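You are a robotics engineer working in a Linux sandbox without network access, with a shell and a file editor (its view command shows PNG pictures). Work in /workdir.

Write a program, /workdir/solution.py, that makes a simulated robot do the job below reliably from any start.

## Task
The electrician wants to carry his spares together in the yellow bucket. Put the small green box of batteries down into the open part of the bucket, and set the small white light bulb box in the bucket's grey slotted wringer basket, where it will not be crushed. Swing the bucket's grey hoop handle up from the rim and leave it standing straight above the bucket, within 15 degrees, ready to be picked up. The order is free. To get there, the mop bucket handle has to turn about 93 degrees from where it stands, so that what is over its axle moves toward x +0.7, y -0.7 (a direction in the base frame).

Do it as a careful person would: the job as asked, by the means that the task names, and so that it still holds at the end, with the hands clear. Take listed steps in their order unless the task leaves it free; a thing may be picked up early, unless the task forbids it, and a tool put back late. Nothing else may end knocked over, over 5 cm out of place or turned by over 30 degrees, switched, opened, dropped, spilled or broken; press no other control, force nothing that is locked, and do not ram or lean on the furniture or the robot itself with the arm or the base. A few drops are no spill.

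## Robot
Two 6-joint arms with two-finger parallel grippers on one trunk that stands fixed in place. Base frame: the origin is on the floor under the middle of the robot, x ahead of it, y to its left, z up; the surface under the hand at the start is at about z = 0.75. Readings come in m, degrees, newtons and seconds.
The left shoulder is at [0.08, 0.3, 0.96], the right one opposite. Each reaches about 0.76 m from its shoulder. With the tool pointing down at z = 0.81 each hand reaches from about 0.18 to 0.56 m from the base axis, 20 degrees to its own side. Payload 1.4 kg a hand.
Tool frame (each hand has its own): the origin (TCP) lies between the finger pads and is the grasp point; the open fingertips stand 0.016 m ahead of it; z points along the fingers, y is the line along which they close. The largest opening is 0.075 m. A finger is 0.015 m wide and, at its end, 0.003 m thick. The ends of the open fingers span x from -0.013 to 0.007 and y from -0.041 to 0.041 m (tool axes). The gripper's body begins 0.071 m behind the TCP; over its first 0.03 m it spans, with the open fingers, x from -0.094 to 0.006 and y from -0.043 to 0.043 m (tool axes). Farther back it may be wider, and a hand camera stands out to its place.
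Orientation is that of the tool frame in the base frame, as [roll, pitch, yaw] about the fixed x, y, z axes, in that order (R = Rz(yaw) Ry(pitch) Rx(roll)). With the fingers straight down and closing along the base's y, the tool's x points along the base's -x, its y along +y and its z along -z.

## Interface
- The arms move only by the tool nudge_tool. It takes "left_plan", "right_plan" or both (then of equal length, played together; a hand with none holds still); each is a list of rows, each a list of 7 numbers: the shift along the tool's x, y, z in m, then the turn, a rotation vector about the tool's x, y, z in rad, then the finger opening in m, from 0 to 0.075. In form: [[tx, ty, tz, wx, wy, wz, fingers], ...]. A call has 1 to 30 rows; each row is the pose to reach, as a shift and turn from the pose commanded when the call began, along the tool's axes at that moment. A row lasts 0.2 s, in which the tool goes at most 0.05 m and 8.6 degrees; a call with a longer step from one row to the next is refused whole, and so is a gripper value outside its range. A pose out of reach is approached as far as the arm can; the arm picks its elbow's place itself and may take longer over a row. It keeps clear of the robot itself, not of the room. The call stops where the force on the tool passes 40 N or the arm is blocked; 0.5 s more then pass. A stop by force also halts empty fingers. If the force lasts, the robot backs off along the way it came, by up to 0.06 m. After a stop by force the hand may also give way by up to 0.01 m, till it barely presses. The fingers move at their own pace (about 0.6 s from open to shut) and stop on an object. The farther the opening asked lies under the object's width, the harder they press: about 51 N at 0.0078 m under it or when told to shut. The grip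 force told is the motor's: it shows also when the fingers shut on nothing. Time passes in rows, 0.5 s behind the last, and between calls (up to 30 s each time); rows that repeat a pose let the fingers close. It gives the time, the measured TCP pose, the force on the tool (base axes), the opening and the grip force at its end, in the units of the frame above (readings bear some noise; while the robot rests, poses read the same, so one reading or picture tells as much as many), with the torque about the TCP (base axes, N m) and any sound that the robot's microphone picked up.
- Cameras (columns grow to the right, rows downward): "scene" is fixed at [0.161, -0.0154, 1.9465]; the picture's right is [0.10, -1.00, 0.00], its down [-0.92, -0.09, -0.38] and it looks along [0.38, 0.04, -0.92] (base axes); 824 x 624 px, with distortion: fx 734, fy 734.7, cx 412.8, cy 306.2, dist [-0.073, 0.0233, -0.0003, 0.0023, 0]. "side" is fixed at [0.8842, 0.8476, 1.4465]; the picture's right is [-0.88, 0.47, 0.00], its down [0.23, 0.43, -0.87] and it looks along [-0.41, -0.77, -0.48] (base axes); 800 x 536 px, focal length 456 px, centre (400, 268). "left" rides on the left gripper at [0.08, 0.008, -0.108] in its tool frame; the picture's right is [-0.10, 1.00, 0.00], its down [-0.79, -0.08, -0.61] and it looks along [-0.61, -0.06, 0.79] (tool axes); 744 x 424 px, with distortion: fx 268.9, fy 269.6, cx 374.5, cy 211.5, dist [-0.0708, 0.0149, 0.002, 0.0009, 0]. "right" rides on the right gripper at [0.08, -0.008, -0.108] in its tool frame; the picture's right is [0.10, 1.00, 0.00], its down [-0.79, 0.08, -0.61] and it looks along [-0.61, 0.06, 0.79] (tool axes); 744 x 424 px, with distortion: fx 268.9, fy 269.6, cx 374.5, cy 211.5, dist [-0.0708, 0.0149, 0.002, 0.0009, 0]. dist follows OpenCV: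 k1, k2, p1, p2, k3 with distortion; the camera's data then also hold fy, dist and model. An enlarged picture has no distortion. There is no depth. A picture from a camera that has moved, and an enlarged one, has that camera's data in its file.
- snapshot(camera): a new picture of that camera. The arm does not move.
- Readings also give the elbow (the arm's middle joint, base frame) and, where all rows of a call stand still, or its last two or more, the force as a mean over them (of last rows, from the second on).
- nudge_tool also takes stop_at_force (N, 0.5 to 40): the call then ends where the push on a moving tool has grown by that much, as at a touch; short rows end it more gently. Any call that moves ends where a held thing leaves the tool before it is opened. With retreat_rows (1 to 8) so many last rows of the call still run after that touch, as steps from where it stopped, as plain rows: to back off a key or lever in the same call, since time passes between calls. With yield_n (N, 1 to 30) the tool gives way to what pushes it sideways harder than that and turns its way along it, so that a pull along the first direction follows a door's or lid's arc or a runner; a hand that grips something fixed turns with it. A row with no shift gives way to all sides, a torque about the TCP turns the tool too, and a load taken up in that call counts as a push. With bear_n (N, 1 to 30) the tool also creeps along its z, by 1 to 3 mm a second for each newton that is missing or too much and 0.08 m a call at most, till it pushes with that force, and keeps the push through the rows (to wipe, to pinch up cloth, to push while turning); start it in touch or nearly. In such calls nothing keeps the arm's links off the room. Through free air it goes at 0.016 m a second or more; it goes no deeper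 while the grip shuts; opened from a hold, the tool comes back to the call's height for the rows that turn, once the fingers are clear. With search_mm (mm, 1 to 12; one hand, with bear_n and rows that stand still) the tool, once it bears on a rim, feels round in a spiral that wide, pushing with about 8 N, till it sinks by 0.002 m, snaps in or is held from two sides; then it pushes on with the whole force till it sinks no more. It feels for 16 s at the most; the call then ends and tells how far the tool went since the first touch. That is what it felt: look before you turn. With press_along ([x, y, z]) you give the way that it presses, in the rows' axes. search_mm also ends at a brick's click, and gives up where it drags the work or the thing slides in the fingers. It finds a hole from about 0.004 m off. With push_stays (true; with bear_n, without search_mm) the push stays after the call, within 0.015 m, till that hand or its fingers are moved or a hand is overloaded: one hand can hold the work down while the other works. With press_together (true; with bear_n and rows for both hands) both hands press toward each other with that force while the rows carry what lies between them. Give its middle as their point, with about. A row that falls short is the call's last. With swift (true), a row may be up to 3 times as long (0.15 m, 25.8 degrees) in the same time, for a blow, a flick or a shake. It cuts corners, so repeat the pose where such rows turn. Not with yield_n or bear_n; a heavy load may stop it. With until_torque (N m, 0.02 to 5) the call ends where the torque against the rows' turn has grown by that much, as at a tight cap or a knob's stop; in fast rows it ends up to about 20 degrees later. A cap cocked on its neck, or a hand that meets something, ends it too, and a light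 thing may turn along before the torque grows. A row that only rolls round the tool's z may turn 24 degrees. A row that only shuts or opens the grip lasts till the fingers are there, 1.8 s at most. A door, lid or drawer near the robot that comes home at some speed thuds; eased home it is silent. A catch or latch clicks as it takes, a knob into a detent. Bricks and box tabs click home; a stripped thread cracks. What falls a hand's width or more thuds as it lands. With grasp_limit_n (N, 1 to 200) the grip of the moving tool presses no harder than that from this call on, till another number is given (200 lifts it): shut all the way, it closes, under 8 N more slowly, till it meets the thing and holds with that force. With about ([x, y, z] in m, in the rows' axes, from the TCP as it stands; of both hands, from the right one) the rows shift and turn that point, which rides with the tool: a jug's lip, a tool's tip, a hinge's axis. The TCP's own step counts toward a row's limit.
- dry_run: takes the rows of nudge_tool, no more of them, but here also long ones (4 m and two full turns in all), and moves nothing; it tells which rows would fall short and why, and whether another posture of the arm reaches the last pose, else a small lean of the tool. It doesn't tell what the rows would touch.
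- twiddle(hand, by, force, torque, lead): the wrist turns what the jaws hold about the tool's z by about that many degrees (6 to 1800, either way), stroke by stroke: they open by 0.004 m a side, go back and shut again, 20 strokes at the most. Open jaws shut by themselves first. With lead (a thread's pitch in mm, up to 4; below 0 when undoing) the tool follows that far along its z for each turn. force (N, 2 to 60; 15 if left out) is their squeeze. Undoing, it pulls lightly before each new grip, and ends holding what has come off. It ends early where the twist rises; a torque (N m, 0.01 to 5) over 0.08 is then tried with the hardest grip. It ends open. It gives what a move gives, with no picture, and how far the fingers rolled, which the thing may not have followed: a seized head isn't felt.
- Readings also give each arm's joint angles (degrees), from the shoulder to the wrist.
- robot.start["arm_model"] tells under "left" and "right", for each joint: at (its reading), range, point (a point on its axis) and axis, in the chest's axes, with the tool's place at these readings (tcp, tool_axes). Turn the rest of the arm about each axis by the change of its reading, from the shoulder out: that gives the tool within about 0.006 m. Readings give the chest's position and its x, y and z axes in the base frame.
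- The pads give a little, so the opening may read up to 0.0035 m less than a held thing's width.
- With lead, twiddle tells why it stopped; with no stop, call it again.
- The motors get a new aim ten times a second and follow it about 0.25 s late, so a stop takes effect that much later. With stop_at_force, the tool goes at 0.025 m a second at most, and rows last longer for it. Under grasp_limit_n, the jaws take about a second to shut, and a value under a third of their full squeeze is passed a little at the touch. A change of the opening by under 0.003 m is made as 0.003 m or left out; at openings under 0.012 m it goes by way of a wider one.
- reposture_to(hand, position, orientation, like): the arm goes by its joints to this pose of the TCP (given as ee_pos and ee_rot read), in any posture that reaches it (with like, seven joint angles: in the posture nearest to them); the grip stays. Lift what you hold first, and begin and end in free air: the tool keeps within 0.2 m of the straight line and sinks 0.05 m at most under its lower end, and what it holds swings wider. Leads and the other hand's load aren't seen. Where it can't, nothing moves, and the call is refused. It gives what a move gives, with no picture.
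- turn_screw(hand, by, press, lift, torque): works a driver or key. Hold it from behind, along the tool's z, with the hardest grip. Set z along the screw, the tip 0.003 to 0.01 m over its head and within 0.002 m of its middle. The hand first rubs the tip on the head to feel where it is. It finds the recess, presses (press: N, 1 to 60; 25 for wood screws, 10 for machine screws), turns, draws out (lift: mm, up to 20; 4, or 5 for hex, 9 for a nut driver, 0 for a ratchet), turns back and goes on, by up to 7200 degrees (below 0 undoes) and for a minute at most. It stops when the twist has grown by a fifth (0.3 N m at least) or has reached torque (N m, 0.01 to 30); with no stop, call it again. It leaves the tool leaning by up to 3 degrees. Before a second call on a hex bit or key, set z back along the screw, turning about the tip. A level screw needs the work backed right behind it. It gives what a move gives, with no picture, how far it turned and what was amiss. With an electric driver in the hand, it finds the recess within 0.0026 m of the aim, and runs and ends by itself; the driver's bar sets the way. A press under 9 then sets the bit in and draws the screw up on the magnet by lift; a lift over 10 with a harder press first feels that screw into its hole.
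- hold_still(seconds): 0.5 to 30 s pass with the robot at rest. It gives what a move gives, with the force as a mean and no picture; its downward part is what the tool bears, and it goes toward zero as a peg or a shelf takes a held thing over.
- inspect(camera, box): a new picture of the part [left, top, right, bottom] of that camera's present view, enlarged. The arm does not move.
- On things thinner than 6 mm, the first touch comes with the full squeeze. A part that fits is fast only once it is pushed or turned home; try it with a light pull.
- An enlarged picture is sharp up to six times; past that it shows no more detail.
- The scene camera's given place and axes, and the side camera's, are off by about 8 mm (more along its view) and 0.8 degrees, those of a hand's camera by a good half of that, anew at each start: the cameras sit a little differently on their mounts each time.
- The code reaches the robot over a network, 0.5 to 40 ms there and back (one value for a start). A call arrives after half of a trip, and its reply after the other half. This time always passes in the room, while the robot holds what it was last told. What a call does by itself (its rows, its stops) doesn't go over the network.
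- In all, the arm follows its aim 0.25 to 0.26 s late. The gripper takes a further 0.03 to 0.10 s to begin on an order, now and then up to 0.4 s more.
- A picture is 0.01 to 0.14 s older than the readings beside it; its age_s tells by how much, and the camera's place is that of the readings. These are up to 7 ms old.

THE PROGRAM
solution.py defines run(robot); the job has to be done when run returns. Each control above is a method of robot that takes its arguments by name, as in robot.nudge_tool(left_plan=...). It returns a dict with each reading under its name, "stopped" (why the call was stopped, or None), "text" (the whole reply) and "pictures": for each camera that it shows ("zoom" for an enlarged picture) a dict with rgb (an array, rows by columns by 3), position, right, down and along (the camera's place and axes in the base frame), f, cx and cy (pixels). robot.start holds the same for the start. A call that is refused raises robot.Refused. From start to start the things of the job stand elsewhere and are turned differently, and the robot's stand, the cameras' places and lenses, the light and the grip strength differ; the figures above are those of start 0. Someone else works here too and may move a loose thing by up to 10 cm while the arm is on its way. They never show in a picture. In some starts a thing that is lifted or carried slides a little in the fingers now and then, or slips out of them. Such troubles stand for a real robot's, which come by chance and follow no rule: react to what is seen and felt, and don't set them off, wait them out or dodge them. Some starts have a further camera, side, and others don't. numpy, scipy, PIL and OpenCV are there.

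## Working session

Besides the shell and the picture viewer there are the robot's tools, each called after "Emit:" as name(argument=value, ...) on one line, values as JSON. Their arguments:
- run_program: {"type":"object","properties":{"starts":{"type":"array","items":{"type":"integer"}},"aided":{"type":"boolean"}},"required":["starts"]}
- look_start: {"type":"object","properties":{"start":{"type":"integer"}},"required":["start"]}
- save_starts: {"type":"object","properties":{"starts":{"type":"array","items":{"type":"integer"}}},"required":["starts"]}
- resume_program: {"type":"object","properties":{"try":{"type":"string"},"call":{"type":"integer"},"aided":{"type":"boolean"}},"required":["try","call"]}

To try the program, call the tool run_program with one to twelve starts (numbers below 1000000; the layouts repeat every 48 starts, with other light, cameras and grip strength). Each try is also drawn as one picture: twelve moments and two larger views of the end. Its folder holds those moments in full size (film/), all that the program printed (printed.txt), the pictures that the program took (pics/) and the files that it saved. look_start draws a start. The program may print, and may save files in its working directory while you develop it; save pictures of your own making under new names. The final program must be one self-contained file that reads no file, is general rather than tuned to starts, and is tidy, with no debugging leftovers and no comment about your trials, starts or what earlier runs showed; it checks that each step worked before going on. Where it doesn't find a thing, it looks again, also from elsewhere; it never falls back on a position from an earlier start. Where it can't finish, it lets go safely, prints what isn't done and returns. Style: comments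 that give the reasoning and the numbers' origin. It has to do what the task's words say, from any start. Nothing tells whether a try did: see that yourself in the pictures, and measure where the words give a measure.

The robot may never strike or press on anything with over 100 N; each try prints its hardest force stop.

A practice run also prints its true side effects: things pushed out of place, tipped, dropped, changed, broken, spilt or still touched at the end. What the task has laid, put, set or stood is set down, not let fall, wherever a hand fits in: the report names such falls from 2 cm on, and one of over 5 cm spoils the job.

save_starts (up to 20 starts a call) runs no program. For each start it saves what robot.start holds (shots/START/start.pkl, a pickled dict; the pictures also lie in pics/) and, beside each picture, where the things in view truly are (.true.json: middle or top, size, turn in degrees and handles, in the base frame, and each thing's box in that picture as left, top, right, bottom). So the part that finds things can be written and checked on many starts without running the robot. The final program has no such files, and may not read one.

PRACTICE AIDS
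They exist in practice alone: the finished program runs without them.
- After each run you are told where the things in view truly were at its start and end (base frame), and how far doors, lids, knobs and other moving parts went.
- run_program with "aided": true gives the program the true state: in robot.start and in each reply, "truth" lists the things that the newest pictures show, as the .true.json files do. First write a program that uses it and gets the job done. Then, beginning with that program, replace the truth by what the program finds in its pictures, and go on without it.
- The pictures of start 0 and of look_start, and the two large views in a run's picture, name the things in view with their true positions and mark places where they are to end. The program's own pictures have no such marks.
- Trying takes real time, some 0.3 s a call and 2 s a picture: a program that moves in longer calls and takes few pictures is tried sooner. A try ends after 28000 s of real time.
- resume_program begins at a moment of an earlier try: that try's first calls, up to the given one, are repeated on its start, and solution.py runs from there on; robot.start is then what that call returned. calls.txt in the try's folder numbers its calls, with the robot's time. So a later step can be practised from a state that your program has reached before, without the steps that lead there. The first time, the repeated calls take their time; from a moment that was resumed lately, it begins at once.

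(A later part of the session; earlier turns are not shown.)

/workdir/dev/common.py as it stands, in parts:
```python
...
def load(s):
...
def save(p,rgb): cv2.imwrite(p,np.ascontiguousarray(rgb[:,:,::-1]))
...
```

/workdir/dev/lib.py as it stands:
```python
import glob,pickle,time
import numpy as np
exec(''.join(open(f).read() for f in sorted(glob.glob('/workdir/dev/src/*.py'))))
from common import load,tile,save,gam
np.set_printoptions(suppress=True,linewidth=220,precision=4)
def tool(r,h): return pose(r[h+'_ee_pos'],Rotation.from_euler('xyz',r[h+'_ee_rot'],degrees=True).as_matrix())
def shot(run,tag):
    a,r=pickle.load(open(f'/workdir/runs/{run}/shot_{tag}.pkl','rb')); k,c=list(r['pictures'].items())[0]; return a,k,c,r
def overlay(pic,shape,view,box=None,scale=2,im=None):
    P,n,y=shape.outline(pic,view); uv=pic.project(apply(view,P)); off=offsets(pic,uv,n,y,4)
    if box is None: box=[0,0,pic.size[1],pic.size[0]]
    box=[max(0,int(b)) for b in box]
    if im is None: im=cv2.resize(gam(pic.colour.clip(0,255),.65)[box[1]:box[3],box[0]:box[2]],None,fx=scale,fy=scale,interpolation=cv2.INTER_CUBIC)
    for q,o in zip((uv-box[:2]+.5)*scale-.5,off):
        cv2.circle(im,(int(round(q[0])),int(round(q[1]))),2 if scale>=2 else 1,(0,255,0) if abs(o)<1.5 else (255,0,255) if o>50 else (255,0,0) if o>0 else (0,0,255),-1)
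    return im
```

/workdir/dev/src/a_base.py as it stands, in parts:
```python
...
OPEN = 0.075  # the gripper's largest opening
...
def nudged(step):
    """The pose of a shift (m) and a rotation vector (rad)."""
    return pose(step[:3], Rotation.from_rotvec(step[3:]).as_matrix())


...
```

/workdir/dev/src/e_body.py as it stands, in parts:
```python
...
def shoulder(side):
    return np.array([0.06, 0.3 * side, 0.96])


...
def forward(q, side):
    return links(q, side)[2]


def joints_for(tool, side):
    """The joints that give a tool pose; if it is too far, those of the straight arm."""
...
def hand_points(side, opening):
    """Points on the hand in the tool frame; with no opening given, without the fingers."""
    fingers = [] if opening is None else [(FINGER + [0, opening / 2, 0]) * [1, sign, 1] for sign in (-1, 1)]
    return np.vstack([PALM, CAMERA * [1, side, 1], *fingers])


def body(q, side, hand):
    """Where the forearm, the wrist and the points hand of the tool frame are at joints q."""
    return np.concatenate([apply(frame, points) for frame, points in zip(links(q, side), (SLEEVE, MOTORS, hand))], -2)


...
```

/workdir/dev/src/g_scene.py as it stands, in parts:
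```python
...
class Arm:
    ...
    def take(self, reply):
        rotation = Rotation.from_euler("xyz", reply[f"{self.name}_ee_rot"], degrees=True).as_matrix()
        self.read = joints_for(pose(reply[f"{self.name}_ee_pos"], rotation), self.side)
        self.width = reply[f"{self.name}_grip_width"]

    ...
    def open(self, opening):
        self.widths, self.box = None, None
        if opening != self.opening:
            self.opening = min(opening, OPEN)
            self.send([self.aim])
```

```bash
cd /workdir/dev; cat > t30.py <<'E'
from lib import *
import pickle
L=pickle.load(open('../runs/012_start41/log.pkl','rb'))
np.set_printoptions(suppress=True,linewidth=200,precision=2)
rows=[]
for a,b in zip(L,L[1:]):
    if b['name']!='nudge_tool' or a['arms'] is None: continue
    h='left' if 'left_plan' in b['args'] else 'right'; sg=1 if h=='left' else -1
    # log entry b holds state BEFORE take(); rebuild the aims from rows
    A=b['arms'][h]; T0=forward(A['aim'],sg)
    aims=np.array([A['aim']]+[joints_for(T0@nudged(np.array(r[:6])),sg) for r in b['args'][h+'_plan']])
    read=joints_for(tool(b['reply'],h),sg)
    rows.append(dict(n=b['n'],h=h,aims=aims,read0=A['read'],read=read,box=A['box'],text=b['reply']['text'],J=b['reply'][h+'_joint angles']))
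pickle.dump(rows,open('t30.pkl','wb'))
for r in rows:
    if r['h']=='left' and r['n']>180 and r['n']<262:
        print(r['n'],len(r['aims'])-1,r['box'] and 'B' or '-', 'daim',(r['aims'][-1]-r['aims'][0])[:4],'last',(r['aims'][-1]-r['aims'][-2])[1:4],'dread',(r['read']-r['read0'])[1:4],'aim-read',(r['aims'][-1]-r['read']),'q',r['read'][1:4].round())
E
OMP_NUM_THREADS=1 python t30.py | head -70
```

```text
182 16 - daim [-24.11 -41.35  -7.77  42.62] last [-4.62  6.07 -0.78] dread [-40.62  -7.68  42.53] aim-read [ 0.11 -0.62  0.79 -0.28  0.22  0.3 ] q [-10.  90.  50.]
184 1 - daim [ 0. -0.  0. -0.] last [-0.  0. -0.] dread [ 0.    0.05 -0.05] aim-read [ 0.13 -0.62  0.75 -0.24  0.2   0.38] q [-10.  90.  50.]
185 15 - daim [ 42.95  45.95 -34.17 -18.43] last [ 2.59  0.87 -0.1 ] dread [ 43.89 -32.45 -19.  ] aim-read [ 0.06  1.43 -0.98  0.34  0.06 -0.44] q [34. 58. 31.]
187 2 - daim [ 0.01  4.53 -4.52 -1.4 ] last [ 2.32 -1.88 -0.63] dread [ 5.08 -4.88 -1.03] aim-read [ 0.05  0.89 -0.62 -0.02  0.08 -0.28] q [39. 53. 29.]
188 1 - daim [-0.04 -1.75  2.36 -0.36] last [-1.75  2.36 -0.36] dread [-0.26  2.21 -0.62] aim-read [ 0.12 -0.6  -0.47  0.24  0.16  0.41] q [38. 55. 29.]
189 1 - daim [ 0.13 -0.28 -1.85  1.26] last [-0.28 -1.85  1.26] dread [-0.27 -2.05  1.4 ] aim-read [ 0.25 -0.62 -0.28  0.09  0.3   0.41] q [38. 53. 30.]
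190 5 - daim [ 0.62  5.92  4.08 -8.82] last [ 1.1   0.31 -1.42] dread [ 4.77  3.28 -8.1 ] aim-read [ 0.22  0.53  0.53 -0.62  0.35  0.31] q [43. 56. 22.]
191 1 - daim [ 0. -0.  0. -0.] last [-0.  0. -0.] dread [-0.   -0.11 -0.29] aim-read [ 0.11  0.54  0.64 -0.33  0.69 -0.51] q [43. 56. 22.]
192 30 - daim [ 16.02 -33.28  43.81   1.39] last [-0.25 -0.15  1.71] dread [-32.05  44.15  -1.88] aim-read [ 0.03 -0.69  0.3   2.94  4.19 -1.51] q [ 11. 100.  20.]
193 10 - daim [  9.77   5.44 -10.15  30.09] last [ 0.97 -1.62  4.1 ] dread [ 4.27 -9.89 29.22] aim-read [-0.33  0.47  0.04  3.81  2.51 -1.57] q [15. 91. 49.]
195 4 - daim [-2.43 -4.29  5.03 -2.7 ] last [-0.8   1.16  0.06] dread [-3.33  4.68 -3.82] aim-read [-1.04 -0.49  0.39  4.93  2.76 -1.73] q [12. 95. 45.]
197 3 - daim [ 1.04  0.49 -0.39 -4.93] last [ 0.16 -0.13 -1.64] dread [-0.17  0.21 -0.44] aim-read [-0.08  0.17 -0.21  0.44  0.39 -0.27] q [12. 95. 45.]
198 1 - daim [ 0. -0. -0.  0.] last [-0. -0.  0.] dread [-0.08 -0.2  -0.26] aim-read [-0.07  0.26 -0.01  0.7   0.13  0.01] q [12. 95. 45.]
199 5 - daim [  3.51   0.98 -13.6   17.26] last [ 0.34 -2.96  3.47] dread [  0.45 -12.5   17.14] aim-read [ 0.3   0.78 -1.12  0.82  0.64  0.33] q [12. 83. 62.]
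200 13 - daim [-71.27 -22.98   8.38 -13.24] last [-1.72  2.26 -2.31] dread [-21.95   7.21 -12.01] aim-read [-0.29 -0.24  0.06 -0.41 -0.56 -0.37] q [-10.  90.  50.]
202 1 - daim [-0. -0.  0. -0.] last [-0.  0. -0.] dread [-0.01  0.06 -0.06] aim-read [-0.12 -0.23 -0.   -0.35 -0.19 -0.39] q [-10.  90.  50.]
209 14 - daim [ 23.5   40.74   8.6  -43.01] last [ 1.01  6.14 -5.9 ] dread [ 39.59   8.53 -43.03] aim-read [ 0.14  0.92  0.07 -0.33  0.11  0.07] q [30. 99.  7.]
211 3 - daim [ -2.51   7.15  12.63 -34.63] last [  2.38   4.21 -11.54] dread [  7.31  12.53 -34.83] aim-read [-0.16  0.76  0.17 -0.13 -0.34 -0.29] q [ 37. 111. -28.]
213 1 - daim [ 1.4  -1.78  0.39  1.26] last [-1.78  0.39  1.26] dread [-0.13  0.52  0.69] aim-read [ 0.37 -0.89  0.05  0.45  0.45  0.52] q [ 37. 112. -27.]
214 1 - daim [ 0.03 -0.45 -1.12 -1.43] last [-0.45 -1.12 -1.43] dread [-0.4  -0.64 -0.67] aim-read [ 0.04 -0.95 -0.43 -0.31 -0.07  0.22] q [ 36. 111. -28.]
215 1 - daim [-0.83 -0.06  1.51  1.24] last [-0.06  1.51  1.24] dread [-0.11  0.82  0.3 ] aim-read [-0.47 -0.89  0.26  0.63 -0.58 -0.29] q [ 36. 112. -28.]
216 7 - daim [  0.87  18.34 -19.98   1.53] last [ 2.48 -3.07  0.55] dread [ 16.77 -18.87   1.3 ] aim-read [ 0.09  0.68 -0.85  0.87  0.34  0.19] q [ 53.  93. -26.]
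217 1 - daim [ 0.06  0.37 -0.11  0.23] last [ 0.37 -0.11  0.23] dread [ 0.39 -0.56  0.88] aim-read [ 0.12  0.67 -0.4   0.22  0.43 -0.15] q [ 53.  92. -26.]
218 1 - daim [ 0. -0.  0.  0.] last [-0.  0.  0.] dread [ 0.04 -0.06  0.02] aim-read [-0.01  0.63 -0.34  0.2   0.45 -0.02] q [ 53.  92. -26.]
219 6 B daim [ -0.46 -10.22   3.14   6.89] last [-1.43  0.17  1.26] dread [-7.79  3.14  8.96] aim-read [-0.01 -1.8  -0.35 -1.87  0.07  0.11] q [ 46.  95. -17.]
220 24 B daim [ 28.7  -20.09 -51.83  85.51] last [-0.08 -0.58  2.9 ] dread [-20.81 -51.09  84.9 ] aim-read [ 0.28 -1.09 -1.08 -1.26 -0.19  0.6 ] q [25. 44. 68.]
222 1 B daim [0.41 2.08 1.16 0.65] last [2.08 1.16 0.65] dread [0.67 0.1  1.11] aim-read [ 0.15  0.32 -0.02 -1.72 -0.01  0.72] q [26. 44. 69.]
223 3 B daim [-0.67  1.24  2.27  0.56] last [0.41 0.76 0.19] dread [ 1.7   2.91 -0.02] aim-read [-0.14 -0.13 -0.66 -1.14 -0.49  0.47] q [27. 47. 69.]
224 1 B daim [ 0.7  -1.65 -1.64  0.58] last [-1.65 -1.64  0.58] dread [-0.79 -0.48  0.36] aim-read [ 0.25 -1.   -1.82 -0.92 -0.18 -0.01] q [26. 47. 70.]
226 3 B daim [-0.67  3.96  1.46  1.68] last [0.92 0.15 0.56] dread [2.84 0.97 1.35] aim-read [-0.14  0.12 -1.33 -0.59 -0.52  0.5 ] q [29. 48. 71.]
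227 2 B daim [1.12 2.44 0.5  0.44] last [1.22 0.25 0.22] dread [2.14 0.6  0.59] aim-read [ 0.16  0.42 -1.44 -0.73 -0.63  0.47] q [31. 48. 72.]
229 3 B daim [0.37 3.17 0.46 0.22] last [1.06 0.15 0.07] dread [3.38 0.04 0.09] aim-read [ 0.23  0.21 -1.02 -0.6  -0.87  0.38] q [35. 48. 72.]
230 3 B daim [0.62 2.57 1.37 0.24] last [0.86 0.46 0.08] dread [2.59 0.93 0.26] aim-read [ 0.27  0.19 -0.58 -0.62 -0.9   0.29] q [37. 49. 72.]
231 4 B daim [ 2.41  2.98  1.55 -2.6 ] last [ 0.75  0.39 -0.4 ] dread [ 2.98  1.35 -2.49] aim-read [ 0.2   0.2  -0.39 -0.74 -1.18 -0.01] q [40. 51. 70.]
232 1 B daim [-0.57  0.01  0.19  1.89] last [0.01 0.19 1.89] dread [0.31 0.06 1.72] aim-read [-0.1  -0.11 -0.25 -0.57 -1.27  0.44] q [41. 51. 71.]
233 4 B daim [-0.39  2.13  3.37 -3.84] last [ 0.53  0.84 -0.71] dread [ 1.7   3.66 -3.95] aim-read [-0.2   0.32 -0.55 -0.46 -1.5   0.14] q [42. 54. 67.]
234 1 B daim [-0.1   0.43 -1.29  2.12] last [ 0.43 -1.29  2.12] dread [ 0.73 -1.04  1.92] aim-read [-0.25  0.02 -0.8  -0.26 -1.36 -0.04] q [43. 53. 69.]
235 4 B daim [-0.55  5.16  0.68 -3.79] last [ 1.29  0.17 -0.7 ] dread [ 5.2   0.61 -3.74] aim-read [-0.11 -0.02 -0.73 -0.31 -1.51  0.77] q [48. 54. 65.]
236 13 B daim [-0.08  5.53 -2.44  5.5 ] last [ 0.43 -0.14  0.35] dread [ 5.11 -2.44  5.15] aim-read [-0.11  0.4  -0.74  0.04 -1.84  0.29] q [53. 52. 71.]
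237 1 B daim [ 0.04  0.42  1.6  -1.65] last [ 0.42  1.6  -1.65] dread [ 0.8   1.45 -1.67] aim-read [-0.04  0.03 -0.59  0.06 -1.82 -0.16] q [54. 53. 69.]
238 6 B daim [ 1.49  3.13 -1.82  1.14] last [ 0.52 -0.14  0.08] dread [ 2.7  -1.46  1.17] aim-read [ 0.21  0.46 -0.95  0.04 -0.99  0.6 ] q [57. 52. 70.]
239 1 B daim [-0.72  0.43  1.64 -2.02] last [ 0.43  1.64 -2.02] dread [ 0.61  1.32 -2.25] aim-read [-0.15  0.28 -0.62  0.27 -0.75  0.4 ] q [58. 53. 68.]
240 2 B daim [ 1.12  2.28 -1.48 -1.27] last [ 1.14 -0.24 -0.63] dread [ 1.66 -0.56 -1.66] aim-read [ 0.37  0.9  -1.55  0.66 -0.85  0.46] q [59. 52. 66.]
241 1 B daim [0.02 0.62 0.64 1.39] last [0.62 0.64 1.39] dread [ 1.62 -0.75  2.34] aim-read [ 0.32 -0.09 -0.16 -0.28 -1.55  0.56] q [61. 52. 69.]
242 4 B daim [ 0.32 -0.48  1.35 -6.28] last [-0.12  0.23 -1.32] dread [-0.08  1.5  -6.01] aim-read [ 0.3  -0.5  -0.32 -0.55 -0.47  0.11] q [61. 53. 63.]
243 2 B daim [-0.    0.67  0.46 -0.7 ] last [ 0.12  0.23 -0.35] dread [-0.13  0.34 -0.24] aim-read [ 0.28  0.3  -0.19 -1.01 -0.48 -0.01] q [61. 53. 62.]
244 3 B daim [-0.17 -0.18  0.12  0.6 ] last [-0.06  0.04  0.2 ] dread [-0.38  0.73 -0.38] aim-read [ 0.13  0.5  -0.8  -0.03 -0.3  -0.09] q [60. 54. 62.]
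245 1 - daim [ 0.  0. -0.  0.] last [ 0. -0.  0.] dread [ 0.12 -0.32  0.  ] aim-read [ 0.19  0.38 -0.49 -0.03 -0.37 -0.07] q [60. 54. 62.]
246 1 - daim [ 0.29  1.02 -1.84  1.85] last [ 1.02 -1.84  1.85] dread [ 0.51 -1.64  1.18] aim-read [ 0.31  0.89 -0.69  0.64  0.13 -0.32] q [61. 52. 63.]
247 3 - daim [-1.   -2.23  1.21  3.51] last [-0.34  0.07  1.17] dread [-0.94  1.25  2.78] aim-read [-0.14 -0.4  -0.72  1.37 -0.53  0.05] q [60. 53. 66.]
248 3 - daim [-0.43 -2.56 -2.23  3.22] last [-0.85 -0.41  1.07] dread [-1.88 -2.82  4.61] aim-read [-0.19 -1.08 -0.13 -0.03 -0.37 -0.22] q [58. 51. 70.]
249 5 - daim [-1.04 -4.18  2.56 -1.51] last [-0.84  0.31 -0.1 ] dread [-4.34  2.74 -1.68] aim-read [-0.25 -0.91 -0.32  0.14 -0.57 -0.24] q [54. 53. 69.]
250 10 - daim [ 0.67 -5.4   0.11 -2.38] last [-0.54  0.01 -0.24] dread [-5.6  -0.32 -1.84] aim-read [ 0.13 -0.71  0.11 -0.4   0.12 -0.36] q [48. 53. 67.]
251 4 - daim [ 0.38 -5.26  1.09  2.45] last [-1.31  0.27  0.36] dread [-4.75  1.03  2.08] aim-read [ 0.31 -1.23  0.18 -0.03  0.74 -0.12] q [43. 54. 69.]
252 4 - daim [ 0.76 -2.95 -4.17  1.37] last [-0.74 -0.79  0.34] dread [-3.36 -3.47  1.18] aim-read [ 0.38 -0.82 -0.52  0.16  0.62  0.28] q [40. 51. 70.]
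253 3 - daim [-2.8  -2.59 -0.81  1.77] last [-0.86 -0.27  0.59] dread [-2.9  -0.78  1.61] aim-read [-0.04 -0.5  -0.56  0.33  0.39  0.34] q [37. 50. 72.]
254 2 - daim [-0.47 -2.47 -0.98  0.06] last [-1.23 -0.49  0.03] dread [-2.66 -0.96  0.11] aim-read [-0.11 -0.32 -0.58  0.27  0.56 -0.02] q [34. 49. 72.]
255 2 - daim [-0.62 -2.72 -0.6  -1.22] last [-1.36 -0.3  -0.23] dread [-2.77 -0.47 -1.09] aim-read [-0.16 -0.27 -0.71  0.14  0.34 -0.54] q [32. 48. 71.]
256 2 - daim [-0.57 -2.48 -1.15  1.76] last [-1.24 -0.57  0.38] dread [-2.03 -2.08  2.21] aim-read [-0.09 -0.73  0.22 -0.31  0.57 -0.14] q [30. 46. 73.]
257 3 - daim [ 0.61 -2.86  1.3  -3.73] last [-0.95  0.1  -0.91] dread [-2.83  1.31 -3.49] aim-read [ 0.31 -0.75  0.21 -0.55  0.59  0.44] q [27. 48. 70.]
258 2 - daim [-0.57 -1.05 -4.22 -0.25] last [-0.53 -1.61 -0.13] dread [-1.14 -3.7  -0.58] aim-read [ 0.01 -0.66 -0.3  -0.22  0.37 -0.08] q [26. 44. 69.]
260 12 - daim [-50.43 -35.41  47.17 -18.93] last [-2.95  3.85 -1.58] dread [-36.07  46.77 -18.81] aim-read [-0.39 -0.01  0.09 -0.34 -0.01 -0.51] q [-10.  91.  50.]
```

```bash
cd /workdir; for d in 005_start0 008_start44 009_start41 010_start0 011_start18 012_start41; do echo $d $(tail -1 runs/$d/calls.txt) $(ls runs/$d/pics/*.png | wc -l) pics; stat -c '%y %n' runs/$d/solution.py runs/$d/film.png $(ls runs/$d/pics/*.png | head -1) $(ls runs/$d/pics/*.png | tail -1) | cut -c12-19,36-; grep -h "real time" runs/$d/printed.txt; done; cd dev; cat > t31.py <<'E'
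from lib import *
import pickle
L=pickle.load(open('../runs/012_start41/log.pkl','rb'))
np.set_printoptions(suppress=True,linewidth=200,precision=2)
D=[]
for b in L:
    if b['name']!='nudge_tool': continue
    h='left' if 'left_plan' in b['args'] else 'right'; sg=1 if h=='left' else -1
    J=np.array(b['reply'][h+'_joint angles']); T=tool(b['reply'],h)
    D.append(np.r_[J[2],J[[0,1,3,4,5,6]]-joints_for(T,sg),(forward(J[[0,1,3,4,5,6]],sg)-T)[:3,3]*1e3])
D=np.array(D); print(D.mean(0)); print(D.std(0)); print(np.abs(D).max(0))
E
OMP_NUM_THREADS=1 python t31.py
```

```text
005_start0 16 9.3 s snapshot 0 pics
13:39:36 runs/005_start0/solution.py
00:00:00 runs/005_start0/film.png
008_start44 7 pics
10:32:17 runs/008_start44/solution.py
00:00:00 runs/008_start44/pics/000_left.png
00:00:00 runs/008_start44/pics/009_left.png
009_start41 21 27.1 s snapshot 12 pics
18:20:57 runs/009_start41/solution.py
00:00:00 runs/009_start41/film.png
00:00:00 runs/009_start41/pics/000_left.png
00:00:00 runs/009_start41/pics/025_scene.png
010_start0 61 57.0 s snapshot 19 pics
18:35:54 runs/010_start0/solution.py
00:00:00 runs/010_start0/film.png
00:00:00 runs/010_start0/pics/000_left.png
00:00:00 runs/010_start0/pics/069_left.png
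011_start18 59 63.4 s snapshot 28 pics
19:19:47 runs/011_start18/solution.py
00:00:00 runs/011_start18/film.png
00:00:00 runs/011_start18/pics/000_left.png
00:00:00 runs/011_start18/pics/069_scene.png
012_start41 302 437.3 s snapshot 114 pics
20:17:06 runs/012_start41/solution.py
00:00:00 runs/012_start41/film.png
00:00:00 runs/012_start41/pics/000_left.png
00:00:00 runs/012_start41/pics/336_scene.png
real time 1883 s, cpu 147 s
[ 0.    0.01  0.    0.01 -0.02  0.01  0.    0.05 -0.   -0.1 ]
[0.   0.12 0.05 0.08 0.07 0.11 0.09 0.19 0.22 0.28]
[0.   0.5  0.19 0.28 0.23 0.42 0.34 0.69 0.7  0.9 ]ls: cannot access 'runs/005_start0/pics/*.png': No such file or directory
ls: cannot access 'runs/005_start0/pics/*.png': No such file or directory
ls: cannot access 'runs/005_start0/pics/*.png': No such file or directory
tail: cannot open 'runs/008_start44/calls.txt' for reading: No such file or directory
stat: cannot statx 'runs/008_start44/film.png': No such file or directory
```

```bash
cd /workdir/dev; cat > t32.py <<'E'
from lib import *
import pickle
L=pickle.load(open('../runs/012_start41/log.pkl','rb'))
np.set_printoptions(suppress=True,linewidth=200,precision=3)
seen=set()
for b in L:
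    if b['name']!='nudge_tool' or 'body' not in b['reply']['text']: continue
    T=tool(b['reply'],'right'); q=joints_for(T,-1); key=tuple((q/4).round())
    if key in seen: continue
    seen.add(key)
    P=body(q,-1,hand_points(-1,OPEN))-shoulder(-1); 
    low=P[P[:,2]<.12]; r=np.hypot(low[:,0],low[:,1]); 
    print(b['n'],q.round(),'tcp',T[:3,3],'nearest',low[r.argmin()],r.min().round(3),'d',np.linalg.norm(P,axis=1).min().round(3),P[np.linalg.norm(P,axis=1).argmin()])
E
OMP_NUM_THREADS=1 python t32.py; cat src/a_base.py | sed -n 1,92p; ls ../runs/012_start41/film
```

```text
23 [ 29. -66. 134.  63.  92.  -0.] tcp [ 0.181 -0.24   1.021] nearest [ 0.001 -0.001  0.101] 0.001 d 0.062 [-0.002 -0.     0.062]
32 [ 30. -66. 134.  63.  92.  -0.] tcp [ 0.18  -0.239  1.022] nearest [-0.002 -0.     0.085] 0.002 d 0.063 [-0.003 -0.001  0.063]
51 [ 27. -67. 134.  64.  89.  -3.] tcp [ 0.177 -0.24   1.021] nearest [ 0.004 -0.003  0.096] 0.004 d 0.062 [-0.005 -0.005  0.062]
94 [ 29. -66. 134.  64.  93.  -1.] tcp [ 0.18  -0.243  1.021] nearest [-0.003 -0.002  0.085] 0.003 d 0.063 [-0.004 -0.004  0.063]
137 [ 31. -67. 134.  64.  94.   1.] tcp [ 0.178 -0.241  1.021] nearest [0.002 0.    0.095] 0.002 d 0.062 [-0.006 -0.002  0.061]
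from itertools import chain, islice, permutations, product

import cv2
import numpy as np
from scipy.linalg import block_diag
from scipy.optimize import minimize
from scipy.spatial import cKDTree
from scipy.spatial.transform import Rotation

# ---------------------------------------------------------------- geometry
# Poses are 4x4 matrices; lengths are in m and angles in degrees.

UP = np.array([0.0, 0.0, 1.0])
TABLE = 0.75  # height of the table top, as the task gives it
OPEN = 0.075  # the gripper's largest opening


def pose(position=(0, 0, 0), rotation=np.eye(3)):
    out = np.eye(4)
    out[:3, :3], out[:3, 3] = rotation, position
    return out


def shift(x=0.0, y=0.0, z=0.0):
    return pose((x, y, z))


def turn(axis, degrees):
    """A turn about an axis; an array of angles gives an array of turns."""
    i, j = {"x": (1, 2), "y": (2, 0), "z": (0, 1)}[axis]
    c, s = np.cos(np.radians(degrees)), np.sin(np.radians(degrees))
    out = np.eye(4) + np.zeros(np.shape(degrees) + (4, 4))
    out[..., i, i], out[..., i, j], out[..., j, i], out[..., j, j] = c, -s, s, c
    return out


def nudged(step):
    """The pose of a shift (m) and a rotation vector (rad)."""
    return pose(step[:3], Rotation.from_rotvec(step[3:]).as_matrix())


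def step_of(a):
    return np.r_[a[:3, 3], Rotation.from_matrix(a[:3, :3]).as_rotvec()]


def inverse(a):
    return pose(-a[:3, :3].T @ a[:3, 3], a[:3, :3].T)


def apply(a, points):
    """Points moved by a pose, or by each of an array of poses."""
    return np.asarray(points) @ np.swapaxes(a[..., :3, :3], -1, -2) + (a[:3, 3] if a.ndim == 2 else a[..., None, :3, 3])


def unit(v):
    return v / (np.linalg.norm(v, axis=-1, keepdims=True) + 1e-12)


def heading(v):
    return np.degrees(np.arctan2(v[1], v[0]))


def wrap(degrees, period=360):
    return (degrees + period / 2) % period - period / 2


def standing(place):
    """The pose of a thing at place = (x, y, yaw); its z is the base frame's."""
    return shift(place[0], place[1]) @ turn("z", place[2])


def pointing(position, azimuth, tilt, roll=0.0):
    """A tool pose whose fingers lean by tilt from straight down toward azimuth.

    With no roll they close horizontally, and the hand's camera is on their lower side.
    """
    return pose(position) @ turn("z", azimuth) @ turn("y", 180 - tilt) @ turn("z", roll)


def apart(a, b):
    """The distance and the angle between two poses."""
    cosine = ((a[:3, :3] * b[:3, :3]).sum() - 1) / 2
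    return np.linalg.norm(a[:3, 3] - b[:3, 3]), np.degrees(np.arccos(np.clip(cosine, -1, 1)))


def ramp(x, low, high):
    return np.clip((x - low) / (high - low), 0, 1)


def cheapest(options):
    """The second of the pair (cost, thing) whose cost is least, or None."""
    return min(options, key=lambda option: option[0], default=(0, None))[1]
00_0s.png
01_30s.png
02_58s.png
03_90s.png
04_133s.png
05_174s.png
06_238s.png
07_282s.png
08_353s.png
09_383s.png
10_397s.png
11_437s.png
```

View /workdir/runs/012_start41/film.png

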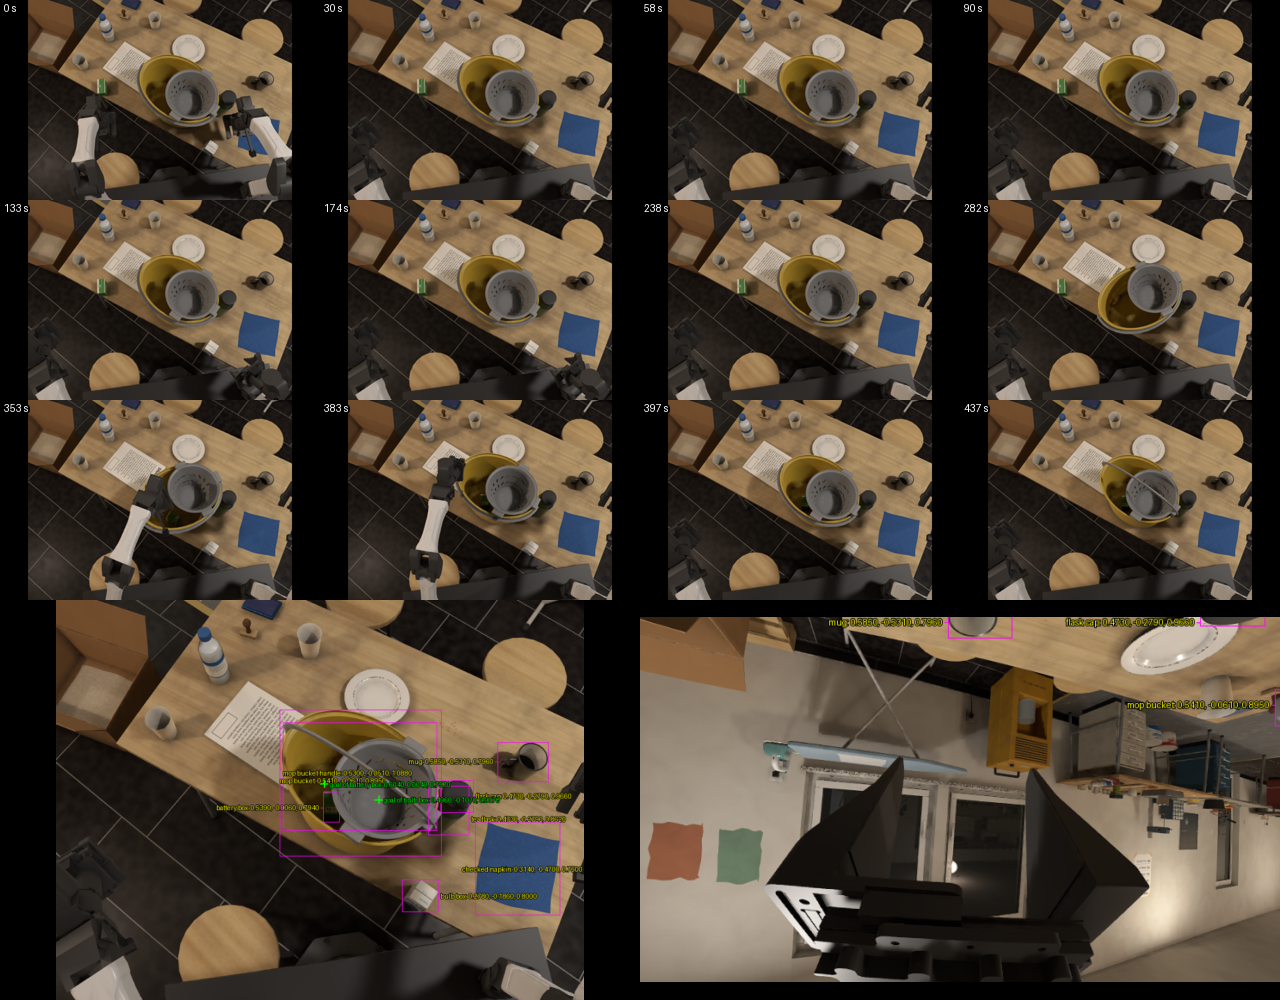

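```bash
cd /workdir/dev; cat > t33.py <<'E'
from lib import *
import pickle
L=pickle.load(open('../runs/012_start41/log.pkl','rb'))
seen={}
for b in L:
    for x in b['reply'].get('truth') or []:
        if 'goal' in x['name'] or 'bucket' in x['name'] or 'box' in x['name']: seen[(x['name'],'top' in x)]=(b['n'],x)
for k,v in seen.items(): print(v)
E
OMP_NUM_THREADS=1 python t33.py; python -c "
from PIL import Image
im=Image.open('/workdir/runs/012_start41/film.png'); im.crop((200,690,600,900)).resize((1600,840),Image.LANCZOS).save('/tmp/a.png')"; grep -l "goal of battery" -r ../shots | head -3
```

```text
(302, {'name': 'battery box', 'centre': [0.539, -0.006, 0.794], 'size': [0.08, 0.04, 0.06], 'yaw': -16.0, 'tilt': 90, 'foot_top_z': [0.754, 0.834]})
(302, {'name': 'mop bucket', 'centre': [0.541, -0.061, 0.895], 'size': [0.376, 0.273, 0.29], 'yaw': -134.0, 'tilt': 0, 'foot_top_z': [0.75, 1.04]})
(302, {'name': 'bulb box', 'centre': [0.278, -0.186, 0.8], 'size': [0.05, 0.05, 0.1], 'yaw': 45.0, 'tilt': 0, 'foot_top_z': [0.75, 0.85]})
(302, {'name': 'mop bucket', 'top': [0.496, -0.107, 0.907], 'size': [0.091, 0.091], 'yaw': -134.0})
(302, {'name': 'mop bucket handle', 'centre': [0.53, -0.051, 1.088], 'handles': [[0.525, -0.045, 1.137]], 'moves': 'turns', 'axis': [-0.7, -0.71, 0.0], 'pivot': [0.541, -0.061, 0.996], 'now': 9.0, 'shut_open': [93.0, -93.0]})
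```

View /tmp/a.png

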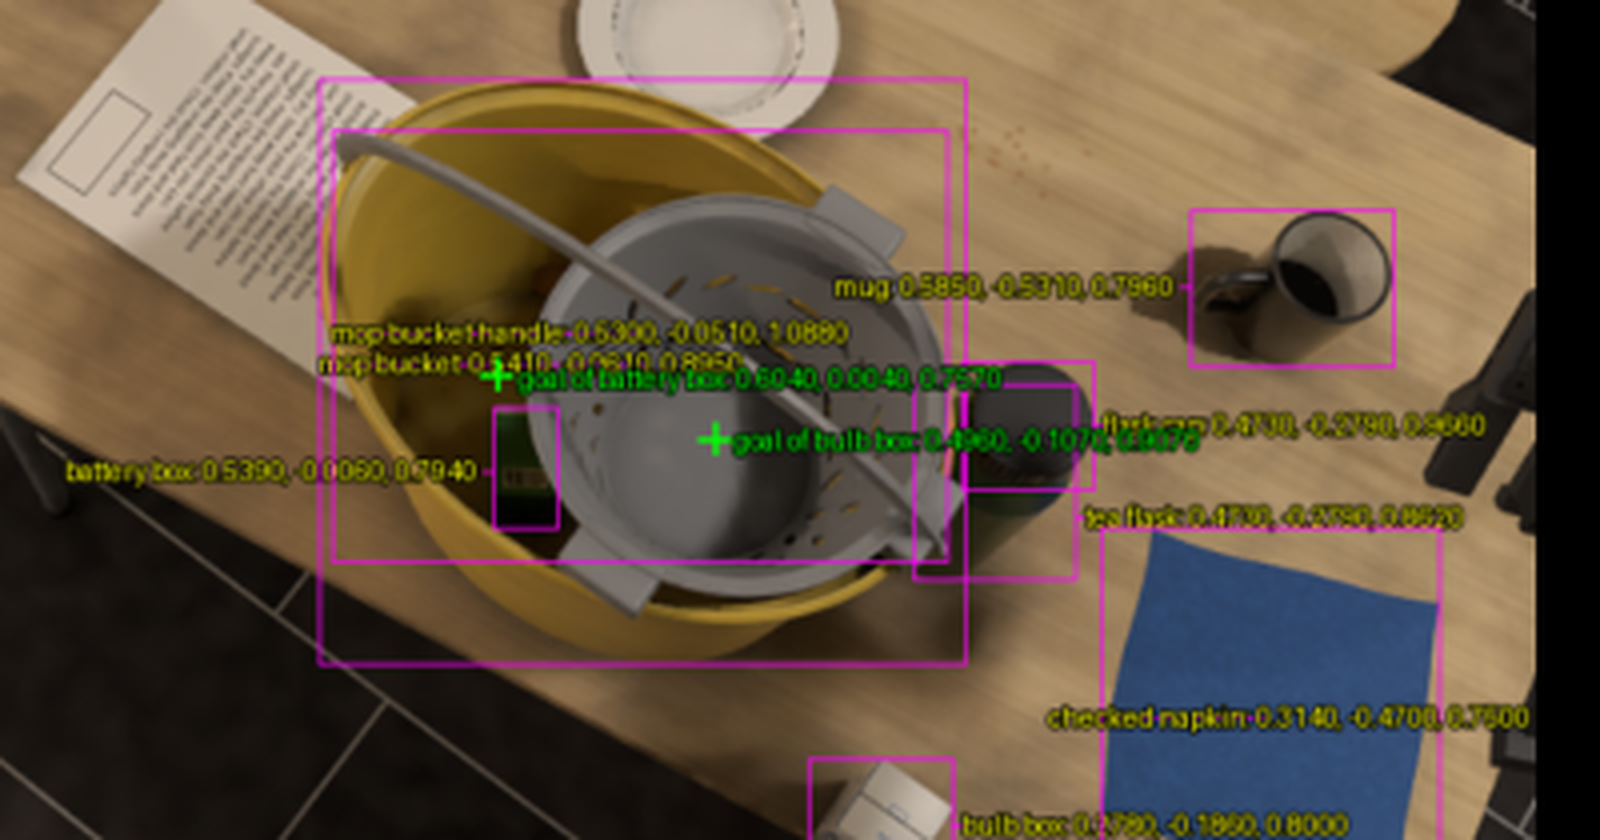

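```bash
cd /workdir/dev; cat > t33.py <<'E'
from lib import *
import pickle,glob,json,collections
L=pickle.load(open('../runs/012_start41/log.pkl','rb'))
seen=collections.Counter()
for b in L:
    for x in b['reply'].get('truth') or []:
        if 'top' in x: seen[(x['name'],x['top'][2],tuple(x['size']))]+=1
print(seen)
seen=collections.Counter()
for f in glob.glob('../shots/*/pics/*.true.json')+glob.glob('../start0/pics/*.true.json'):
    d=json.load(open(f)); d=d if isinstance(d,list) else d.get('things',d)
    for x in d:
        if 'top' in x: seen[(x['name'],x['top'][2],tuple(x['size']))]+=1
print(seen)
E
OMP_NUM_THREADS=1 python t33.py; ls ../start0/pics ../shots/0/pics; cat ../start0/pics/000_scene.json | head -c 1500
```

```text
Counter({('mop bucket', 0.907, (0.091, 0.091)): 302})
Counter({('mop bucket', 0.907, (0.091, 0.091)): 192})
../shots/0/pics:
000_left.json
000_left.png
000_left.true.json
000_right.json
000_right.png
000_right.true.json
000_scene.json
000_scene.png
000_scene.true.json
000_side.json
000_side.png
000_side.true.json

../start0/pics:
000_left.json
000_left.png
000_right.json
000_right.png
000_scene.json
000_scene.png
000_side.json
000_side.png
{"position": [0.161, -0.0154, 1.9465], "right": [0.0965, -0.9953, 0.0], "down": [-0.9202, -0.0892, -0.3812], "along": [0.3794, 0.0368, -0.9245], "f": 734.0, "cx": 412.8, "cy": 306.2, "fy": 734.7, "dist": [-0.073, 0.0233, -0.0003, 0.0023, 0], "model": "radial", "age_s": 0.082}
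```

View /workdir/start0/pics/000_scene.png

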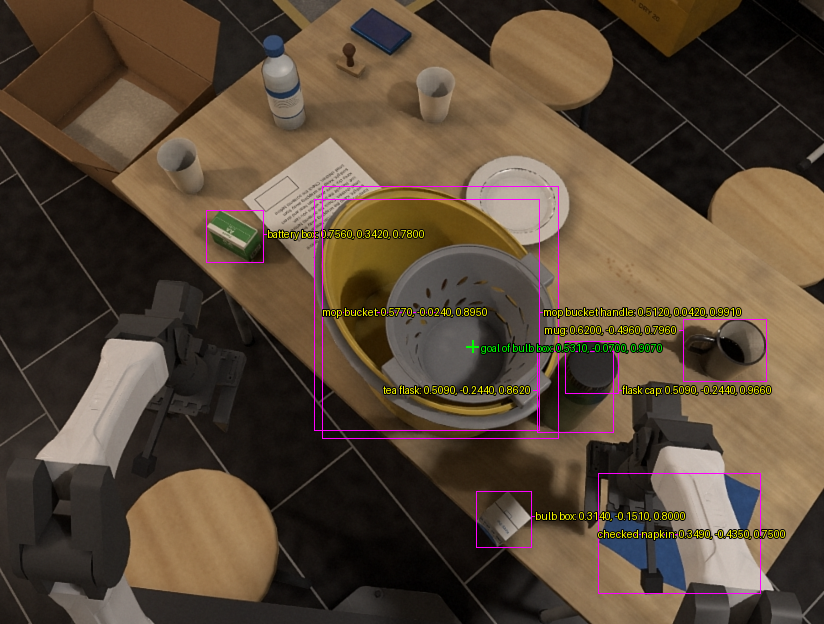

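```bash
cd /workdir/dev; sed -n 1,153p src/d_boxes.py
```

```text
# ---------------------------------------------------------------- the two boxes

def green(colour):
    r, g, b = np.moveaxis(np.log(colour + 6), -1, 0)
    return ramp(g - r, -0.02, 0.1) * ramp(g - b, 0.15, 0.3)


def blue(colour):
    r, _, b = np.moveaxis(np.log(colour + 6), -1, 0)
    return ramp(b - r, 0.0, 0.25)


def pale(colour):
    """White card, also in the warm shade: brighter than the floor and less brown than the table."""
    r, _, b = np.moveaxis(np.log(colour + 6), -1, 0)
    return ramp(b, 3.3, 3.9) * ramp(r - b, 0.6, 0.25) * ramp(r - b, -0.2, 0.0)


class Box:
    """A carton: a cuboid round its own middle, with a main colour and perhaps a blue band under its top.

    It is best taken with the tool leaning by tilt, and is held with force N.
    """

    def __init__(self, name, size, colour, band, tilt, force):
        self.name, self.size, self.colour, self.band = name, np.array(size), colour, band
        self.tilt, self.force = tilt, force
        self.normals = np.vstack([np.eye(3), -np.eye(3)])
        sides = [(i, j) for i in range(6) for j in range(i) if (i - j) % 3]
        steps = np.linspace(-0.82, 0.82, 8)[:, None]
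        # Points along the twelve edges, with the two sides that meet there.
        self.sides = np.repeat(sides, 8, 0)
        along = np.cross(self.normals[self.sides[:, 0]], self.normals[self.sides[:, 1]])
        self.along, self.points = along, (self.normals[self.sides].sum(1) + along * np.tile(steps, (12, 1))) * self.size / 2
        # Nine spots on each side, and three on the band of each upright side.
        grid = np.array([(a, b) for a in (-0.6, 0, 0.6) for b in (-0.6, 0, 0.6)])
        self.spots = np.vstack([np.insert(grid, k % 3, self.normals[k].sum(), 1) for k in range(6)]) * self.size / 2
        self.spot_side = np.arange(6).repeat(9)
        self.on_band = (self.spot_side % 3 != 2) & (self.spots[:, 2] > 0.01) & band
        self.spots[self.on_band, 2] = self.size[2] / 2 - 0.005

    def seen(self, picture, views):
        """For many poses: how squarely each side is seen, and the edge points' pixels, normals and weights."""
        turned, middle = views[:, :3, :3].transpose(0, 2, 1), views[:, None, :3, 3]
        facing = -(self.normals @ turned * unit(self.normals * self.size / 2 @ turned + middle)).sum(2)
        uv, ahead = (picture.project((self.points + d * self.along) @ turned + middle) for d in (0, 0.004))
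        normal = unit(ahead - uv)[..., ::-1] * [1, -1]
        length = np.linalg.norm(ahead - uv, axis=2) * np.abs(self.along @ self.size)
        pair = facing[:, self.sides]
        # An edge between two visible sides shows only by shading, so it counts less than the outline.
        weight = length * (pair.max(2) > 0) * np.where(pair.min(2) > 0, 0.4, 1.0)
        return facing, uv, normal, weight

    def outline(self, picture, view):
        _, uv, normal, weight = (a[0] for a in self.seen(picture, view[None]))
        keep = (weight > 0.15 * weight.max()) & picture.shows(uv)
        return self.points[keep], normal[keep], np.zeros(keep.sum(), bool)

    def likeness(self, picture, views, blur):
        """From 0 to 1, how well the picture shows the box at each of the poses."""
        facing, uv, normal, weight = self.seen(picture, views)
        shown = picture.shows(uv)
        weight = weight / weight.sum(1, keepdims=True).clip(1e-9)
        near = lambda at: 1 / (1 + (picture.plain.distance(at, normal) / blur) ** 2)
        # Print and slots have edges everywhere: an edge counts less when there are more just outside it.
        outward = normal * np.sign((normal * (uv - uv.mean(1, keepdims=True))).sum(2, keepdims=True))
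        outside = uv + (2.5 * blur + 2) * outward
        edges = (weight * np.where(shown, near(uv) * (1 - 0.5 * near(outside)), 0.35)).sum(1)
        spots = picture.project(self.spots @ views[:, :3, :3].transpose(0, 2, 1) + views[:, None, :3, 3])
        colours, area = sample(picture.colour, spots), facing[:, self.spot_side].clip(0) * picture.shows(spots)
        inside = (self.colour(colours) * area * ~self.on_band).sum(1) / ((area * ~self.on_band).sum(1) + 0.5)
        around = (weight * self.colour(sample(picture.colour, outside))).sum(1)
        band = (blue(colours) * area * self.on_band).sum(1) / ((area * self.on_band).sum(1) + 0.5)
        return edges * (0.3 + 0.7 * ramp(inside, 0, 0.6)) * (1 - 0.4 * around) * (1 + 0.3 * band)

    def candidates(self, picture, camera, near, radius, floor=TABLE):
        """The likeliest poses of the box on a floor within radius of the point near, as (likeness, pose)."""
        # It may have fallen over, but that is less likely than that it stands.
        rests = [(1.0, np.eye(4)), (0.85, turn("x", 90))] + [(0.85, turn("y", -90))] * (not self.band)
        found = [(odds * likeness, at) for odds, rest in rests for likeness, at in self.resting(
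            picture, camera, near, radius, shift(z=floor + np.abs(rest[2, :3]) @ self.size / 2) @ rest)]
        return sorted(found, key=lambda item: -item[0])

    def resting(self, picture, camera, near, radius, rest):
        """The likeliest poses that come from the pose rest by sliding and turning: from a grid, then refined."""
        base, rng = inverse(camera), np.random.default_rng(0)

        def poses(places):
            out = turn("z", places[:, 2])
            out[:, :2, 3] = places[:, :2]
            return out @ rest

        grid = near[:2] + np.mgrid[-radius:radius:0.008, -radius:radius:0.008].reshape(2, -1).T
        middles = apply(base, np.insert(grid, 2, rest[2, 3], 1))
        uv = picture.project(middles)
        tint = cv2.blur(self.colour(picture.colour), (7, 7))
        keep = picture.shows(uv) & (middles[:, 2] > 0.05) & (np.linalg.norm(grid - near[:2], axis=1) < radius)
        keep &= sample(tint, uv) > 0.15
        if not keep.any():
            return []
        pixel = np.median(np.linalg.norm(middles[keep], axis=1)) / picture.focal[0]
        period = 180 if not self.band else 90 if rest[2, 2] > 0.5 else 360
        places = np.array([(x, y, yaw) for x, y in grid[keep] for yaw in range(0, period, 15)])
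        merit = np.concatenate([self.likeness(picture, base @ poses(part), max(2, 0.004 / pixel))
                                for part in np.array_split(places, len(places) // 2000 + 1)])
        found = []
        for _ in range(8):
            if merit.max() <= 0:
                break
            best = places[merit.argmax()]
            alike = np.abs(wrap(places[:, 2] - best[2], period)) < 40
            merit[alike & (np.linalg.norm(places[:, :2] - best[:2], axis=1) < 0.02)] = 0
            for scatter in (1.0, 0.5, 0.2):
                trials = np.vstack([best, best + scatter * rng.normal(size=(150, 3)) * [0.004, 0.004, 6]])
                likeness = self.likeness(picture, base @ poses(trials), max(1.2, 0.002 / pixel))
                best = trials[likeness.argmax()]
            found.append((likeness.max(), standing(best) @ rest))
        return found

    def close_up(self, picture, camera, believed):
        """The box's pose in a hand's picture, at or near the believed one, or None.

        Its height is left free, since the camera's is a little off.
        """
        spread = np.diag([0.006, 0.006, 0.004, 0.01, 0.01, 0.08]) ** 2
        others = self.candidates(picture, camera, believed[:3, 3], 0.12)[:3]  # someone may move it by 0.1 m
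        fits = []
        for at in [believed] + [at for _, at in others]:
            place, rest = pose(at[:3, 3]), pose(rotation=at[:3, :3])
            _, step, _ = fit(self, picture, lambda x: inverse(camera) @ place @ nudged(x) @ rest, np.zeros(6), spread)
            at = place @ nudged(step) @ rest
            fits.append((self.likeness(picture, (inverse(camera) @ at)[None], 2.0)[0], at))
        return cheapest((-likeness, at) for likeness, at in fits if likeness > LIKE)

    def in_hand(self, picture, mount, believed):
        """The held box's pose in the tool frame: between the pads it may have slid, and turned about their axis."""
        spread = np.diag([0.006, 0.001, 0.006, 0.02, 0.25, 0.02]) ** 2
        _, step, _ = fit(self, picture, lambda x: inverse(mount) @ nudged(x) @ believed, np.zeros(6), spread, 3)
        poses = np.array([believed, nudged(step) @ believed])
        before, after = self.likeness(picture, inverse(mount) @ poses, 2.0)
        return poses[int(after > max(before, LIKE))]

    def surface(self, at, margin=0.0):
        return apply(at, block(-self.size / 2 - margin, self.size / 2 + margin, 0.03))


LIKE = 0.42  # the boxes reach a likeness of 0.45 to 0.8, other things stay under 0.4
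# The battery box weighs about 3.5 N. Taken flat, it is reached far out and hangs steeply under the hand in the bucket.
BATTERY = Box("battery box", (0.08, 0.04, 0.06), green, band=False, tilt=60, force=20)
# The bulb box is light and must not be crushed. At this tilt the arm can stand it upright in the basket.
BULB = Box("bulb box", (0.05, 0.05, 0.1), pale, band=True, tilt=36, force=10)
```

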